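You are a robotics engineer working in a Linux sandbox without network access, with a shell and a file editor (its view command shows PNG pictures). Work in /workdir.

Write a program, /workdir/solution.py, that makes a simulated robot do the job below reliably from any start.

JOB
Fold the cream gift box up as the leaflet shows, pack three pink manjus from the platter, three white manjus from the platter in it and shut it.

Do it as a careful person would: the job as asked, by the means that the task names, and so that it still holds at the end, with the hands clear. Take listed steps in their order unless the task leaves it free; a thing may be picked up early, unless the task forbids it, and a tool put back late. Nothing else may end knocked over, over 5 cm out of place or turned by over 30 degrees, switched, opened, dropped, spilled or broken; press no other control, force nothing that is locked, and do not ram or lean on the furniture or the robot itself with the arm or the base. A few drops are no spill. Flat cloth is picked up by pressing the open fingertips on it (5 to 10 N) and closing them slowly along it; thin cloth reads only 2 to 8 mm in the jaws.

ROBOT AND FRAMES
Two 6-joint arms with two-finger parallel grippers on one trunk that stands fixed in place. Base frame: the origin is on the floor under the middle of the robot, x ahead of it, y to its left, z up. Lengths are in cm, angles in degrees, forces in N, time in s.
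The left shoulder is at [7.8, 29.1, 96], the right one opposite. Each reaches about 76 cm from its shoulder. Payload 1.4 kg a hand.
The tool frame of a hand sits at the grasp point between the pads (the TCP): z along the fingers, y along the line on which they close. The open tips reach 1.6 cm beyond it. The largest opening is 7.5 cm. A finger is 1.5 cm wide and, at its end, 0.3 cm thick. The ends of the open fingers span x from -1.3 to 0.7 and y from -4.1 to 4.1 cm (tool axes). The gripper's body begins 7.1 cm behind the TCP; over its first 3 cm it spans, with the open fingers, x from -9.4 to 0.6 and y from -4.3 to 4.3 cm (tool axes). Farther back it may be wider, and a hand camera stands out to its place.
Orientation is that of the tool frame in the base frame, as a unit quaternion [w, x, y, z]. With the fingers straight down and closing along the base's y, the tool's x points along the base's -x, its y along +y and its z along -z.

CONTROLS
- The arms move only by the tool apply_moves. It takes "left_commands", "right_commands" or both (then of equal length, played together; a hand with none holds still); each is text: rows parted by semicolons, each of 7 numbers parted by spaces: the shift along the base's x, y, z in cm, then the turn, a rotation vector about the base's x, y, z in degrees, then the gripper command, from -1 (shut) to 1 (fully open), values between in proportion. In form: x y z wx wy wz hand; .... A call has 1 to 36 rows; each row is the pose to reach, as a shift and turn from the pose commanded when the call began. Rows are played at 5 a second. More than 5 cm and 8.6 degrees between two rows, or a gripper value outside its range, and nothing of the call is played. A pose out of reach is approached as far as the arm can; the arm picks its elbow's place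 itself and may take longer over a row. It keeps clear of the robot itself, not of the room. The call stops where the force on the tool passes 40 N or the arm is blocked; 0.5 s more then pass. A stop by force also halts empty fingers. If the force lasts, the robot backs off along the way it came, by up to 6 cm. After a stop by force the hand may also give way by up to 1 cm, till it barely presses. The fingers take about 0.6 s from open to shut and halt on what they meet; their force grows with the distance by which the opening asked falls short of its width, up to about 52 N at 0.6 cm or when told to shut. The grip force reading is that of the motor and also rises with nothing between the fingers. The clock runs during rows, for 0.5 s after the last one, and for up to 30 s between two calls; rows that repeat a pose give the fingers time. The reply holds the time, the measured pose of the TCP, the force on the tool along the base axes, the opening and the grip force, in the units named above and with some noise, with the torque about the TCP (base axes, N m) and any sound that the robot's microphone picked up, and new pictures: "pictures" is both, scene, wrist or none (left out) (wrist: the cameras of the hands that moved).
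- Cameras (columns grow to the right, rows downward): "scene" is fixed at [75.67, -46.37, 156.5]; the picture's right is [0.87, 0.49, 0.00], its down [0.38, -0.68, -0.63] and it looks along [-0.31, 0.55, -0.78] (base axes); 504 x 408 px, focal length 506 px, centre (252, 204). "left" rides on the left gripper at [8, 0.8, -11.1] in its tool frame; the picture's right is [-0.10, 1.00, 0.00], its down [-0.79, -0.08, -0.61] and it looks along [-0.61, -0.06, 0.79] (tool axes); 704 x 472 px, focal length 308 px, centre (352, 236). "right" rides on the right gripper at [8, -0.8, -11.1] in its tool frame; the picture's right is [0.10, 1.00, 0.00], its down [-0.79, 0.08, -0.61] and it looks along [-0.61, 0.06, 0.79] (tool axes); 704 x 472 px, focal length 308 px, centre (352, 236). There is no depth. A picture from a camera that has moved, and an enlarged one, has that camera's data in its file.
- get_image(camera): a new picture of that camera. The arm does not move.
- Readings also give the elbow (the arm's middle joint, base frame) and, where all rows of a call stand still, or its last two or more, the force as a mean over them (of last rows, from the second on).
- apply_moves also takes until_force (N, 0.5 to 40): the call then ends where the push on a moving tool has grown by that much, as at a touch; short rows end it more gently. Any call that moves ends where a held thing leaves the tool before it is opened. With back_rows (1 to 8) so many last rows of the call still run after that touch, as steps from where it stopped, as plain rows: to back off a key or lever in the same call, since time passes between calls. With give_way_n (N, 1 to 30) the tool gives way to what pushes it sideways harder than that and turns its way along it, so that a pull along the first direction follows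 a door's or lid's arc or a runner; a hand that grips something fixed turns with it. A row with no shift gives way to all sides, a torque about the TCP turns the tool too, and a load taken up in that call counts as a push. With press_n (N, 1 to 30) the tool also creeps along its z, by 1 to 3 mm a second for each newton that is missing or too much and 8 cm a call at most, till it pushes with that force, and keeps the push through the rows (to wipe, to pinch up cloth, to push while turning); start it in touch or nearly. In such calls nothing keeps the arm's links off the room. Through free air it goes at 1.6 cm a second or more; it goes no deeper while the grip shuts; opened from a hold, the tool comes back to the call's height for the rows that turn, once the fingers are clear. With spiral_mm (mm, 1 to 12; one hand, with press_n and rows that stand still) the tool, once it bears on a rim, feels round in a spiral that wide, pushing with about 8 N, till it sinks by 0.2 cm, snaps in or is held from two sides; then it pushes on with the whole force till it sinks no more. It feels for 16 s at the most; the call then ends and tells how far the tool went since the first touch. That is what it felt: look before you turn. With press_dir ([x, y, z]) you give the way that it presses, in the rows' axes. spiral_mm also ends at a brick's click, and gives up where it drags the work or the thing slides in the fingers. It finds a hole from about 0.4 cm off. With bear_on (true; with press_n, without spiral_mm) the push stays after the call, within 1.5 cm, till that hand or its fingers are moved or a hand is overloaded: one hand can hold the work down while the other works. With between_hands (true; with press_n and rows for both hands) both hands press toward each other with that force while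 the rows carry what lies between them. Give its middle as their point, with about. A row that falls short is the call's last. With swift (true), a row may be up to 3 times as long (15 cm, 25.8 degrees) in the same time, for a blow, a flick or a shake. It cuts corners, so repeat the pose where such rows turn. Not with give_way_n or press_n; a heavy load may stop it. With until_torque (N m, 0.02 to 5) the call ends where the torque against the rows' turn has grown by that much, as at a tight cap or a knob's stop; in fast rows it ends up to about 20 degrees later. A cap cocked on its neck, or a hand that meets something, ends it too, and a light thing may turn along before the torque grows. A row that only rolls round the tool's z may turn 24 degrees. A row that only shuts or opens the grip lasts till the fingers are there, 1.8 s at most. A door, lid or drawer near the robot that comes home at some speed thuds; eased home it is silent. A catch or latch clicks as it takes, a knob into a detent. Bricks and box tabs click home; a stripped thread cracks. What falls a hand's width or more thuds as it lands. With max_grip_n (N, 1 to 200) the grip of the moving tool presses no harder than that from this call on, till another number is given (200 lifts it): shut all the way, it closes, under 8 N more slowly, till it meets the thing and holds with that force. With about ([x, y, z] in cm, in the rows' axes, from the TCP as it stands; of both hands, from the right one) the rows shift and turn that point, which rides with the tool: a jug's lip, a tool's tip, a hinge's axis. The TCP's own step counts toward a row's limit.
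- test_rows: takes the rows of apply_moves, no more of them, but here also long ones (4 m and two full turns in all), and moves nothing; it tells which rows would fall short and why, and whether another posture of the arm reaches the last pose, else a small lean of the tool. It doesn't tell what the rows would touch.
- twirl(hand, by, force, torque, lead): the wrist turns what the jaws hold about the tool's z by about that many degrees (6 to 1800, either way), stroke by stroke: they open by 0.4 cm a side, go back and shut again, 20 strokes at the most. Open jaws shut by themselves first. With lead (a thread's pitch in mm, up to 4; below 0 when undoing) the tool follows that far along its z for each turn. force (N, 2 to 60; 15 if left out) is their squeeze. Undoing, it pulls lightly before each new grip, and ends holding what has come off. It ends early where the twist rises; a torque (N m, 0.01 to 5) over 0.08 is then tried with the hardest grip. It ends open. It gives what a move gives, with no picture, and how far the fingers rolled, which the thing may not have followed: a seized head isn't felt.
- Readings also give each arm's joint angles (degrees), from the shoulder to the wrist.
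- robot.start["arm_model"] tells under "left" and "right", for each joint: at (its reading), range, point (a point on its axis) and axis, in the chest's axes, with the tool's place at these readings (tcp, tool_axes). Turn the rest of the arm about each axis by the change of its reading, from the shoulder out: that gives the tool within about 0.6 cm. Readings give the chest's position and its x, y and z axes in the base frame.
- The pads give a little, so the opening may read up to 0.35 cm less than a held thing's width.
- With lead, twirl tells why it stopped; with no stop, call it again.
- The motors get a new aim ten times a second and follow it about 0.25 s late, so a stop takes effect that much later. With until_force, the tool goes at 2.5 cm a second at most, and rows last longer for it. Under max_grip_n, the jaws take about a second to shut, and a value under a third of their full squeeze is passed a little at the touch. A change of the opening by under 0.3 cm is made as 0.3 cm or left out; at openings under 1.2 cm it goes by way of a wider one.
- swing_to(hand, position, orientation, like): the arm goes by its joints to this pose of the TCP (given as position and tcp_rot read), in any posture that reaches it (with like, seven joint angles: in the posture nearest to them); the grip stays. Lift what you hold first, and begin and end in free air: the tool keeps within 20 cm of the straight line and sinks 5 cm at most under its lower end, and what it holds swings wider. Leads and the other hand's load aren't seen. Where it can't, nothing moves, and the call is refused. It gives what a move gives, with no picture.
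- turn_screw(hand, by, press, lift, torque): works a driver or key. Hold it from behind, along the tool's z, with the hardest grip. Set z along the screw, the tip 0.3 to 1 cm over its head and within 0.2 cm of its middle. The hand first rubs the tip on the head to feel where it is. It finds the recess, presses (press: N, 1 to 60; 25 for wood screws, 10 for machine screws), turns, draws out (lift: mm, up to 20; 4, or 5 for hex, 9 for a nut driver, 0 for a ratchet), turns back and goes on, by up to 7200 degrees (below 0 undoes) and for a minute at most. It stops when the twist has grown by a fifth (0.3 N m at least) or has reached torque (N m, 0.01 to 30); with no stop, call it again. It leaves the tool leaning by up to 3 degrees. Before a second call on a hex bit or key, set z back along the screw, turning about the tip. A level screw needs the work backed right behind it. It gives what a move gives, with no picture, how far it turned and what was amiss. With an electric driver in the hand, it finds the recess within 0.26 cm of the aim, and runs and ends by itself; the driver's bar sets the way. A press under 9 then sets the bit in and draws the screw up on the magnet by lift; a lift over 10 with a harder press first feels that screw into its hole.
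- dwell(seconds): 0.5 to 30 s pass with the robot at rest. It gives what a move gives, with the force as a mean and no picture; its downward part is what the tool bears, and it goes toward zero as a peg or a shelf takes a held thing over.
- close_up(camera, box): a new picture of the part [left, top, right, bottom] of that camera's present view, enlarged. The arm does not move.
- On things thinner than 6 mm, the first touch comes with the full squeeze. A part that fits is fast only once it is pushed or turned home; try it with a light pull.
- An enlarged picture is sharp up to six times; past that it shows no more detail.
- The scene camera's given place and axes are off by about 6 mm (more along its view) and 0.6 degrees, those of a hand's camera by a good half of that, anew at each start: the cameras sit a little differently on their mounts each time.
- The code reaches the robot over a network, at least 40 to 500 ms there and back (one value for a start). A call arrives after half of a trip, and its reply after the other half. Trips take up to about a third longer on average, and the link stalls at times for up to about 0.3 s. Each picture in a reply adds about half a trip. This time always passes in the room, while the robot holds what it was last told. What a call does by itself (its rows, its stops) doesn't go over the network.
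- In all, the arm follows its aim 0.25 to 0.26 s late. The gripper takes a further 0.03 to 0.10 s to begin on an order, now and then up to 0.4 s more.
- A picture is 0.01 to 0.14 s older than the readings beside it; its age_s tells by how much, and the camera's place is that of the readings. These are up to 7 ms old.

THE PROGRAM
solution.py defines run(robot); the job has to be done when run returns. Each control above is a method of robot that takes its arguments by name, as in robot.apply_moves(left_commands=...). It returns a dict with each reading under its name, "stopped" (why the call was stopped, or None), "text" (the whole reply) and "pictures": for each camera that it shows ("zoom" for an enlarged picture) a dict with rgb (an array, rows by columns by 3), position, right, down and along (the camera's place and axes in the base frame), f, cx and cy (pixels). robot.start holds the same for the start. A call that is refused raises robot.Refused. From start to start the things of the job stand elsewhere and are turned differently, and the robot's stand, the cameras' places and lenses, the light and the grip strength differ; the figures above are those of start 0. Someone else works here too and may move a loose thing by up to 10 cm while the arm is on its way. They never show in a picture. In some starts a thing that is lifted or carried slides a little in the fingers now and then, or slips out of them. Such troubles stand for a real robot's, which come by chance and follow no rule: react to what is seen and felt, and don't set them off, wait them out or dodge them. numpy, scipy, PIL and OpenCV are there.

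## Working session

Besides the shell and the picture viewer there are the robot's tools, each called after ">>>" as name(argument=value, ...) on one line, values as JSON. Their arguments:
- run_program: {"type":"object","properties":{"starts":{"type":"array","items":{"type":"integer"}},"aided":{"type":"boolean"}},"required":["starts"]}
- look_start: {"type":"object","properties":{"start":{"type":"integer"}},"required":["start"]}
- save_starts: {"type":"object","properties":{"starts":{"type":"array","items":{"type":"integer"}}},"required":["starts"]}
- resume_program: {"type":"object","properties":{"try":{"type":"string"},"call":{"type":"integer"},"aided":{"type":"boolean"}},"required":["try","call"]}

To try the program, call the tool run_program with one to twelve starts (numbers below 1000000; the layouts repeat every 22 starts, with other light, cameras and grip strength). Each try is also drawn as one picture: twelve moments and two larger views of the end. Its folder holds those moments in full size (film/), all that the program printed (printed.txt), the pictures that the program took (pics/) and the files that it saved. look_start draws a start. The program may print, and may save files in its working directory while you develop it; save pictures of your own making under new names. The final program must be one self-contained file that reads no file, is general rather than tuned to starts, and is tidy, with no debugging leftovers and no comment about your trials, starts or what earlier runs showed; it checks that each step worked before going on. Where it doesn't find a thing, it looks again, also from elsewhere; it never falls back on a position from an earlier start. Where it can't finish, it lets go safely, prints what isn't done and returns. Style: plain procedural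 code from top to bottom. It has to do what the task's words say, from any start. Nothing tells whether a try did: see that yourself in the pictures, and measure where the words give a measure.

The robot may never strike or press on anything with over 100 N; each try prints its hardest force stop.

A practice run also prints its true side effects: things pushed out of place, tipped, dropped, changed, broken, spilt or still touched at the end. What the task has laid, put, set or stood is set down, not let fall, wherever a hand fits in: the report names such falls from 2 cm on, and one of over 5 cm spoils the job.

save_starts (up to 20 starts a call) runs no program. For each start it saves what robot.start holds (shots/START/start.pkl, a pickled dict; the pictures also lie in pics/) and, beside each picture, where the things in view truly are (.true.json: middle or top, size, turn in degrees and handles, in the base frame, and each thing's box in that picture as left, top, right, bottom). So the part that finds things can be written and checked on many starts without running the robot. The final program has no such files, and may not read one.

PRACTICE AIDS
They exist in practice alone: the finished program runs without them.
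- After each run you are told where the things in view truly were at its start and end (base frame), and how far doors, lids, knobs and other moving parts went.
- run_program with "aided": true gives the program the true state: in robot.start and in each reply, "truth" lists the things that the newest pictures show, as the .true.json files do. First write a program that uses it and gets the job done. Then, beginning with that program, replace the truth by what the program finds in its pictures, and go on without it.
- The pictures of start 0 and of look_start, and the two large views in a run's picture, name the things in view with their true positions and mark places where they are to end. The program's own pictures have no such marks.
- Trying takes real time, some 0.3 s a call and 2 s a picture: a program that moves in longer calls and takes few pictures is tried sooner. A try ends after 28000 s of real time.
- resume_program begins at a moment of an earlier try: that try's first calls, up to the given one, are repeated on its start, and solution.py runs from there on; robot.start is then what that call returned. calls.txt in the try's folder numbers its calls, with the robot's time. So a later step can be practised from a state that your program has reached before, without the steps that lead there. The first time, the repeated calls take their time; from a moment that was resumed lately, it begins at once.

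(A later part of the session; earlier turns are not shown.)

View /workdir/view/s129.png

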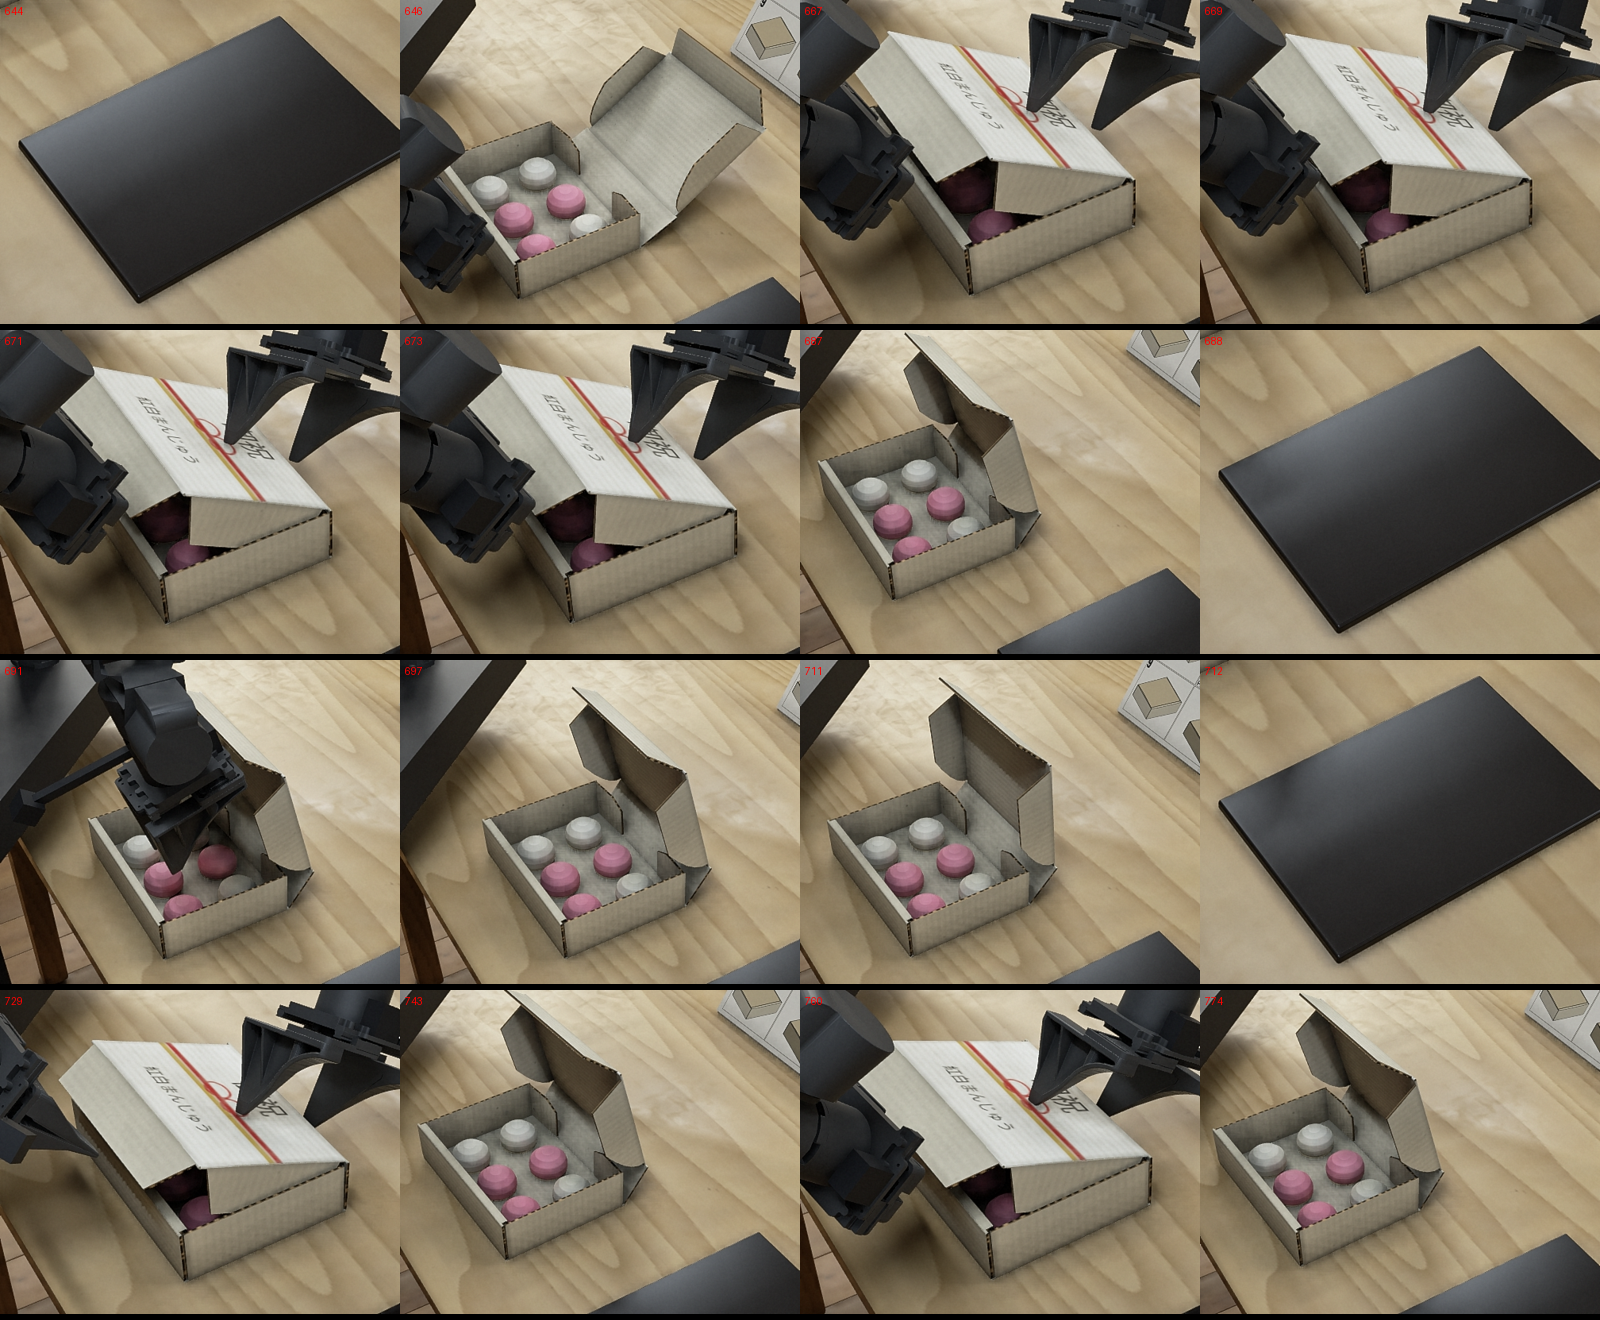

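```bash
cd /workdir; wc -l src/*.py; cat src/6_pack.py
```

```text
   327 src/1_core.py
    87 src/2_box.py
   302 src/3_room.py
   635 src/4_see.py
   525 src/5_fold.py
   384 src/6_pack.py
  2260 total


# ---------------------------------------------------------------- packing
GRIP_POINT = np.array([-0.25, 0.0, -0.9])
SLOTS = {'pink': [(0, -3.0), (-6.0, -3.0), (6.0, -3.0)], 'white': [(0, 3.2), (-6.0, 3.2), (6.0, 3.2)]}
CARRY_HEIGHT = TABLE + 7.8


def grips(h, centre, gap, touch):
    """Ways to stand over a manju with level jaws, each a path from the carrying height down to it."""
    options = []
    for bearing, pitch in product(range(-90, 91, 15), (-15, 0, 10, 20, 27, 34, 40, 45, 49, 52)):
        ahead = turn(bearing * UP) @ radial(h, centre)
        R = turn(-pitch * cross(UP, ahead)) @ frame(-UP, -ahead)
        p = centre + 0.2 * UP - R @ GRIP_POINT
        path = [way(p + rise * UP, R, gap) for rise in (CARRY_HEIGHT - centre[2], 3, 1.5, 0)]
        q = posture(h, path[0]['p'], R)
        if q is not None:
            straight_elbow = max(0, 41 - q[2]) / 8
            options.append((abs(bearing) / 150 + abs(pitch) / 80 + straight_elbow, h, path, touch))
    return ranked(options, enough=0.8)


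def pitch_of(way_in):
    return np.degrees(np.arcsin(-way_in['path'][0]['R'][2, 0]))


def free_places(colour):
    """Places on the floor of the box for a manju, with the cost of each."""
    inside = [m['at'] for m in S['manjus'] if in_box(m['at'])]
    places = []
    for row in SLOTS:
        for i, (x, y) in enumerate(SLOTS[row]):
            shifts = sorted(product(np.arange(-1, 1.1, 0.5), repeat=2), key=lambda d: np.hypot(*d))
            spots = [W(x + dx, y + dy, 1.7) for dx, dy in shifts if abs(x + dx) < 6.6 and -3.6 < y + dy < 3.8]
            spots = [p for p in spots if all(np.linalg.norm(p - q) > 5.2 for q in inside)]
            if spots:
                places.append((3 * (row != colour) + 0.5 * (i > 0), spots[0]))
    return sorted(places, key=lambda o: o[0])[:3]


def crossings(h, start, end):
    """Ways to carry a manju from over one place to over another, straight or round the wing."""
    options, spin = [], rotvec(end['R'] @ start['R'].T)
    for via in [(start['p'] + end['p']) / 2] + [W(11, y, CARRY_HEIGHT - TABLE - 0.7) for y in (-4, 0, 4)]:
        places = np.r_[np.linspace(start['p'], via, 4), np.linspace(via, end['p'], 4)[1:]]
        gone = np.r_[0, np.cumsum(np.linalg.norm(np.diff(places, axis=0), axis=1))]
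        path = [way(p, turn(spin * part / (gone[-1] + 1e-9)) @ start['R'], 4.5) for p, part in zip(places, gone)]
        options.append((gone[-1] / 8, h, path, [name for name in PANELS if name not in family(['bw'])]))
    return ranked(options, enough=3.0)


def take_hold(h, manju, down):
    """Go down a path to where the hand sees the manju, and close on it gently. Returns the path as it was taken."""
    travel(h, down[0]['p'], down[0]['R'], down[0]['gap'])
    move(speed=1.5, hold=1, **{h: down[1]})
    try:
        shift = (sight_manju(h, manju) - manju['at']) * [1, 1, 0]
        path = [dict(w, p=w['p'] + shift) for w in down]
        move(speed=1.0, hold=1, **{h: path[1:3]})
        settle(h)
        move(speed=0.7, hold=1, **{h: way(aim(h)[0] + path[3]['p'] - path[2]['p'])}); show('down', [h])  #S
        move(hold=8, options=dict(max_grip_n=3.5), **{h: way(gap=0.0)}); show('grip', [h])  #S
        if not 3.4 < S['reply'][h + '_finger_gap'] < 5.2:
            raise Trouble('the manju is not in the jaws')
    except Trouble:
        move(speed=1.5, **{h: [way(gap=down[0]['gap']), way(), way(), down[0]]})
        park(h)
        raise
    return path


def set_down(h, path, above):
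    """Lower the manju along a path till it stands, let go of it and rise again."""
    move(speed=1.0, hold=1, **{h: [dict(w, p=w['p'] + above * UP, gap=0.0) for w in path[1:3]]})
    settle(h)
    move(speed=0.5, hold=1, **{h: way(aim(h)[0] - 1.4 * UP)}); show('set', [h])  #S
    held = S['reply'][h + '_finger_gap'] > 3.4
    move(hold=3, **{h: way(gap=path[0]['gap'])})
    move(speed=1.0, options=dict(max_grip_n=200), **{h: [way(aim(h)[0] + 1.5 * UP), path[1], path[0]]})
    if not held:
        raise Trouble('the manju has slipped out')


def transfer(manju):
    """Take a manju gently, carry it low over the wall and set it down in the box."""
    S['manjus'] = [m for m in S['manjus'] if m is not manju]
    try:
        plans = []
        for h in HANDS:
            picks = grips(h, manju['at'], 5.9 if in_box(manju['at']) else 7.0, ('table', 'platter'))
            for cost, place in free_places(manju['colour']) if picks else ():
                for a, b in product(picks, grips(h, place, 5.7, ('table',))):
                    tilt = abs(pitch_of(a) - pitch_of(b))
                    plans.append((cost + a['cost'] + b['cost'] - 3 * (a['room'] + b['room']) + tilt / 12 + 9 * (tilt > 25),
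                                  tilt, a, b, place))
    finally:
        S['manjus'].append(manju)
    for _, tilt, a, b, place in sorted(plans, key=lambda o: o[0])[:30]:
        across = crossings(a['hand'], a['path'][0], b['path'][0])
        if across and across[0]['room'] > 1:
            break
    else:
        raise NoRoom('the manju is out of reach')
    debug('pack', a, b, across[0])  #D
    h, over, across = a['hand'], b['path'], across[0]['path']
    down = take_hold(h, manju, a['path'])
    low = down[3]['p'][2] - pose(h)[0][2]
    try:
        move(speed=1.5, spin=5, **{h: [dict(w, gap=0.0) for w in across]})
        confirm_box()
    except Trouble:
        if S['reply'][h + '_finger_gap'] > 3.4:
            move(speed=1.5, spin=5, **{h: [dict(w, gap=0.0) for w in across[:0:-1] + down[:1]]})
            set_down(h, down, -low)
        raise
    set_down(h, over, 1.6 * np.sin(np.radians(tilt)) - low)
    manju.update(at=place, packed=True)
    park(h)


def rim_pushes(p, inward, step, cost):
    """Ways to push at a point of the platter's rim with shut fingers."""
    options = []
    for h, pitch, side, roll in product(HANDS, (0, 20, 35, 45, 55), range(-30, 31, 15), (-80, -40, 0, 40, 80)):
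        if from_shoulder(h, p) < 55 + 0.4 * pitch:
            R = tool(h, p, pitch, side, roll)
            path = [way(p - 1.6 * inward + z * UP, R, 0.0, -force * UP) for z, force in ((4, 0), (0.5, 0), (-0.1, 2))]
            path.append(way(p - 0.1 * UP, R, 0.0, 2.5 * inward - 2 * UP))
            if posture(h, p + step, R) is not None:
                options.append((cost + pitch / 100 + abs(side) / 80 + abs(roll) / 400, h, path, ('table', 'platter')))
    return options


def astray(pushed):
    """The share of their limits that the platter's shift and turn have used up."""
    return max(np.hypot(*pushed[:2]) / 5, abs(pushed[2]) / 30)


def push_platter(cost):
    """Push the platter where the slide and turn to be expected cost least, and keep count of them."""
    centre, axes, half = S['things']['platter']
    heavy = np.mean([centre] + [m['at'] for m in S['manjus'] if not m['packed']], 0)
    pushes = []
    for k, sense, offset, slant, length in product((0, 1), (-1, 1), np.linspace(-0.8, 0.8, 9), (-15, 0, 15), (1.5, 2.5, 3.5)):
        inward = sense * axes[:, k]
        p = centre - (half[k] + 0.4) * inward + offset * half[1 - k] * axes[:, 1 - k]
        step, lever = length * turn(slant * UP) @ inward, (p - heavy) * [1, 1, 0]
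        spin = cross(lever, step) / (80 + lever @ lever)
        shift = step + cross(spin, centre - p)
        if beside_platter(S['box'], shift) > 0.5 and ((centre + shift) @ BEARING)[1] > S['front'] + 8:
            pushes.append((cost(shift, np.degrees(spin)) + 5 * abs(spin[2]), p, inward, step, shift))
    for price, p, inward, step, shift in sorted((o for o in pushes if o[0] < -0.3), key=lambda o: o[0]):
        for a in ranked(rim_pushes(p, inward, step, price))[:1]:
            debug('move the platter', a); print('   expect', step @ BEARING, shift @ BEARING)  #D
            h, path = a['hand'], a['path']
            travel(h, path[0]['p'], path[0]['R'], 0.0)
            move(speed=0.7, hold=1, **{h: path[1:] + [way(path[3]['p'] + step)]}); show('pushed', [h])  #S
            move(speed=1.0, **{h: [way(aim(h)[0] - 1.5 * inward, push=np.zeros(3)), way(path[0]['p'] + step)]})
            park(h)
            S['things']['platter'] = centre + shift, axes, half
            look()
            now = S['things']['platter']
            S['pushed'] = S['pushed'] + now[0] - centre + rotvec(now[1] @ axes.T)
            print('   pushed', S['pushed'] @ BEARING)  #D
            return
    raise NoRoom('no room to move the platter')


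def distance(point):
    return min(from_shoulder(h, point) for h in HANDS)


def fetch(manju):
    """Bring the platter a little nearer for a manju on it that lies too far away."""
    def cost(shift, spin):
        moved = manju['at'] + shift + cross(np.radians(spin), manju['at'] - centre)
        return max(distance(moved) - distance(manju['at']), -3) + 2 * max(0, astray(S['pushed'] + shift + spin) - 0.75)

    centre, axes, half = S['things']['platter']
    if distance(manju['at']) < 62 or box_distance((manju['at'] - centre) @ axes, half) > 2:
        raise Trouble('there is no room for a hand at the manju')
    push_platter(cost)


def bring_food():
    """Bring all manjus within reach while they still load the platter evenly, so that it slides straight."""
    def far():
        return [m for m in S['manjus'] if not m['packed'] and all(
            posture(h, m['at'] + 1.2 * radial(h, m['at']), tool(h, m['at'], 52)) is None for h in HANDS)]

    with suppress(Trouble):
        persist('bring the platter nearer', lambda: not far(), lambda: fetch(far()[0]), (), tries=3)


def put_platter_back():
    persist('put the platter back', lambda: astray(S['pushed']) < 0.87,
            lambda: push_platter(lambda shift, spin: 5 * (max(0.4, astray(S['pushed'] + shift + spin)) - astray(S['pushed']))), ())


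def pack(colour):
    def left():
        return sorted((m for m in S['manjus'] if m['colour'] == colour and not m['packed']),
                      key=lambda m: (not in_box(m['at']), (m['at'] @ BEARING)[1]))

    def step():
        manju = left()[S['attempt'] // 2 % len(left())]
        slots = [W(x, y, 1.7) for row in SLOTS.values() for x, y in row]
        if not manju['seen']:
            park(*HANDS, aside=1.0)
        elif np.linalg.norm(slots - manju['at'], axis=1).min() < 0.9:
            manju['packed'] = True
        else:
            try:
                transfer(manju)
            except NoRoom:
                fetch(manju)

    for count in (2, 1, 0):
        persist('pack a %s manju' % colour, lambda: len(left()) <= count, step, (), lambda: bring(20, 32), tries=7)


# ---------------------------------------------------------------- shutting

def tucking(x, R):
    """Waypoints of a fingertip that bends the flap in and goes down with it behind the front wall."""
    flap, path = angle('lf'), []
    for lid, bend in ((64, flap - 30), (64, flap), (64, (flap + 112) / 2), (64, 112), (70, 112), (75, 108)):
        p, P = on_panel('lf', x, 30.0, bw=90, l=lid, lf=bend)
        p = p - 0.25 * P[:, 2] + V(0, 0.6, 0)
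        path.append(way(p, R, 0.0, 0.07 * max(0, bend - flap) * unit(W(x, 7.65, 5.3) - p)))
    return path + [way(W(x, -10.5, 7.5), R, 0.0, np.zeros(3))]


def tuckers(h):
    """Ways for a hand to pin the front wall while the lid comes over, and then to tuck the flap."""
    options = []
    for x, pitch, slant, flip in product((0, 1.5, 3), (0.85, 1.1), (-0.3, 0, 0.3), (-1, 1)):
        R = leaning((slant, pitch, -1), (flip, 0, 0))
        seat = finger(R, UP, W(x, -6.7, 5.3), 1.8, -9 * UP)
        path = [way(seat['p'] + V(0, y, z), R, 1.8, np.zeros(3)) for y, z in ((-2.5, 2.5), (-0.1, 0.8))] + [seat]
        path.append(dict(path[1], p=path[1]['p'] + V(0, -1, 0.4), gap=2.4))
        path += [way(W(x, y, z), R, 0.0, np.zeros(3)) for y, z in ((-10.3, 6.3), (-10.8, 10))]
        options.append((abs(x) / 5 + abs(slant) * 2 + 1.1 - pitch, h, path + tucking(x, R), ('fw', 'wt', 'iw', 'rfe', 'lfe')))
    return options


def astride(x, pitch, flip, lid, force):
    """A waypoint with one open finger behind the back wall and the other on the lid."""
    slope = np.radians(90 - lid)
    R = leaning((pitch, -np.tan(slope + np.arcsin(1.5 * np.cos(slope) / 7.6)), -1), (flip, 0, 0))
    return finger(R, V(0, 1, 0), W(x, 7.85, 4.0), 7.4, force * V(0, -np.sin(slope), -np.cos(slope)), bw=90, l=lid)


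def lid_swings():
    """Ways for the left hand to swing the lid over and to end astride its crease."""
    back, lid = angle('bw'), min(angle('l'), 53)
    upright = min(lid + 8, 54)
    states = [dict(bw=a, l=b) for a, b in np.linspace((back, lid), (90, upright), 2 + int(max(0, 90 - back)) // 10)]
    states += [dict(bw=90, l=a) for a in np.linspace(upright, 56, 2 + int(56 - upright) // 10)[1:]]
    # A lid that is creased already is pushed low, or it would bend on and its wings would catch the back ears.
    depths = ([20, 70, 115, 146], [0.5, 2.5, 3, 9.8]) if lid < 12 else ([20, 80, 105, 144, 146], [0.5, 2.5, 12.5, 12, 9.8])
    options = []
    for x, pitch, lean, flip in product((0, 1.5, 3), (0, 0.2, 0.4, 0.6, 0.8), (0.15, 0.3, 0.5), (-1, 1)):
        path = []
        for state in states:
            total = state['bw'] + state['l']
            edge, P = on_panel('l', x, 27.25, **state)
            fingers = pitch * np.interp(total, [60, 150], [1, 0.6]), -np.interp(total, [30, 80, 146], [lean, 0.55, 0.7]), -1
            R = leaning(fingers, (flip, 0, 0))
            depth = np.interp(total, *depths)
            p = touching(R, edge, P[:, 2], P[:, 1], depth)[0]
            force = np.interp(depth, [9.8, 12.5], [1.3, 2.5])
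            path.append(finger(R, V(0, -1, 0), p, np.interp(total, [100, 146], [0, 7.4]), force * P[:, 2], **state))
        shutting = [astride(x, 0.6 * pitch, flip, l, force) for l, force in ((58, 1.5), (64, 1.5), (70, 2), (77, 5), (90, 10))]
        behind = dict(shutting[0], p=shutting[0]['p'] + V(0, 1.6, -0.6), push=-1.5 * UP)
        before = dict(path[0], p=path[0]['p'] + V(0, 2.5, 0), push=np.zeros(3))
        path = [dict(before, p=before['p'] + 3 * UP), before] + path + [behind] + shutting
        options.append((abs(x) / 10 + pitch + 2 * (0.5 - lean), 'left', path, ('l', 'lf', 'bw')))
    return options


def pin_wall(h, path):
    """Bear on the top of the front wall with one finger, a little farther in each time that it slides off."""
    travel(h, path[0]['p'], path[0]['R'], path[0]['gap'], confirm_box)
    for inward in (0.0, 0.5, 1.0):
        move(speed=0.7, hold=1, **{h: [dict(w, p=w['p'] + V(0, inward, 0)) for w in path[1:3]]}); show('seat', [h])  #S
        if np.linalg.norm(miss(h)) < 2:
            return
        move(speed=1.0, **{h: [way(*pose(h), push=np.zeros(3)), path[0]]})
    raise Trouble('the finger slides off the front wall')


def shut_lid():
    def offset(a, b):
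        return abs((a['path'][-1]['p'] - b['path'][-1]['p']) @ V(1, 0, 0))

    def backing(w, tuck):
        return dict(w, push=w['push'] - 0.6 * tuck['push'] * [1, 1, 0])

    a, b = choose_pair(lid_swings(), tuckers, 'shut the lid', offset)
    h, path, k, pin, origin = a['hand'], a['path'], b['hand'], b['path'], W(0, 0, 0)
    pin_wall(k, pin)
    travel(h, path[0]['p'], path[0]['R'], path[0]['gap'])
    move(speed=1.0, **{h: path[1:3]})
    for w in path[3:-4]:
        move(speed=0.7, hold=1, **{h: w})
        if miss(h) @ unit(w['push']) > 1.3:
            raise Trouble('the lid sticks')
    show('lid', [h])  #D
    with suppress(Slip):
        move(speed=0.7, **{k: [way(gap=2.4, push=np.zeros(3)), pin[3]]})
    move(speed=0.7, **{k: pin[3:6], h: [path[-5], path[-5], path[-4]]}); show('free', [h])  #S
    for _ in range(4):
        short, slid = 63 - sight_lid(62), W(0, 0, 0) - origin
        if short < 2.5:
            break
        shift, origin = slid if np.linalg.norm(slid) > 0.3 else -0.08 * min(short, 5) * UP, W(0, 0, 0)
        path = [dict(w, p=w['p'] + shift) for w in path]
        move(speed=0.7, hold=1, **{h: path[-4]}); show('lower', [h])  #S
    tuck = tucking((pin[2]['p'] - W(0, 0, 0)) @ V(1, 0, 0), pin[2]['R'])
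    move(speed=0.5, **{k: tuck[:2]})
    move(speed=0.4, hold=1, **{k: tuck[2:4], h: [backing(path[-4], w) for w in tuck[2:4]]}); show('tuck')  #S
    move(speed=0.3, hold=1, **{k: tuck[4:6], h: [backing(w, t) for w, t in zip(path[-3:], tuck[4:6])]}); show('in')  #S
    move(speed=0.4, hold=1, **{k: way(push=np.zeros(3)), h: path[-2]})
    move(speed=0.7, **{k: tuck[6]})
    S['angle'].update(bw=90, l=80, lf=95)
    park(k)
    move(speed=0.5, hold=1, **{h: path[-1]})
    bear_on_lid(h)


def bear_on_lid(h):
    move(hold=2, **{h: way(push=-14 * UP)}); show('press', [h])  #S
    call('dwell', seconds=8)
    S['angle'].update(bw=90, l=90, lf=88)
    move(speed=0.5, **{h: [way(push=np.zeros(3)), way(aim(h)[0] + V(0, 0.5, 4))]})
    park(h)
    call('dwell', seconds=5)


def press_lid():
    """Press down a lid whose flap is in but which stands a little open."""
    options = []
    for h, x, y, pitch in product(HANDS, (-3, 0, 3), (20, 23), (0, 15, 30)):
        ajar, shut = on_panel('l', x, y)[0], on_panel('l', x, y, bw=90, l=90)[0]
        R = tool(h, shut, pitch)
        options.append((abs(x) / 6 + (23 - y) / 6 + pitch / 30, h, [way(ajar + 3 * UP, R, 0.0), way(shut, R, 0.0)], ('l', 'lf')))
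    a = choose(options, 'press the lid down')
    h, (above, down) = a['hand'], a['path']
    travel(h, above['p'], above['R'], 0.0, confirm_box)
    move(speed=0.5, **{h: down})
    bear_on_lid(h)


def shut_box():
    def tucked():
        return angle('bw') + angle('l') > 163

    persist('shut the lid', lambda: angle('bw') > 80 and angle('bw') + angle('l') > 174.5,
            lambda: press_lid() if tucked() else shut_lid(), ('bw', 'l', 'lf'), lambda: tucked() or bring(20, 32))


# ---------------------------------------------------------------- the job

def run(robot):
    steps = [('find the things and calibrate the arms', survey),
             ('fold the tray', fold_tray),
             ('fold the back wall, the wings and the flap', fold_lid),
             ('bring the manjus within reach', bring_food),
             ('pack the pink manjus', lambda: pack('pink')),
             ('pack the white manjus', lambda: pack('white')),
             ('leave the platter at its place', put_platter_back),
             ('shut the box', shut_box)]
    begin(robot)
    steps = resumed(robot, steps)  #D
    for i, (_, step) in enumerate(steps):
        try:
            step()
        except (Trouble, ArithmeticError, LookupError, ValueError) as trouble:
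            withdraw()
            print('Stopped: %s. Not done: %s.' % (trouble, '; '.join(what for what, _ in steps[i:])))
            return
    print('The box is folded, packed and shut.')
```

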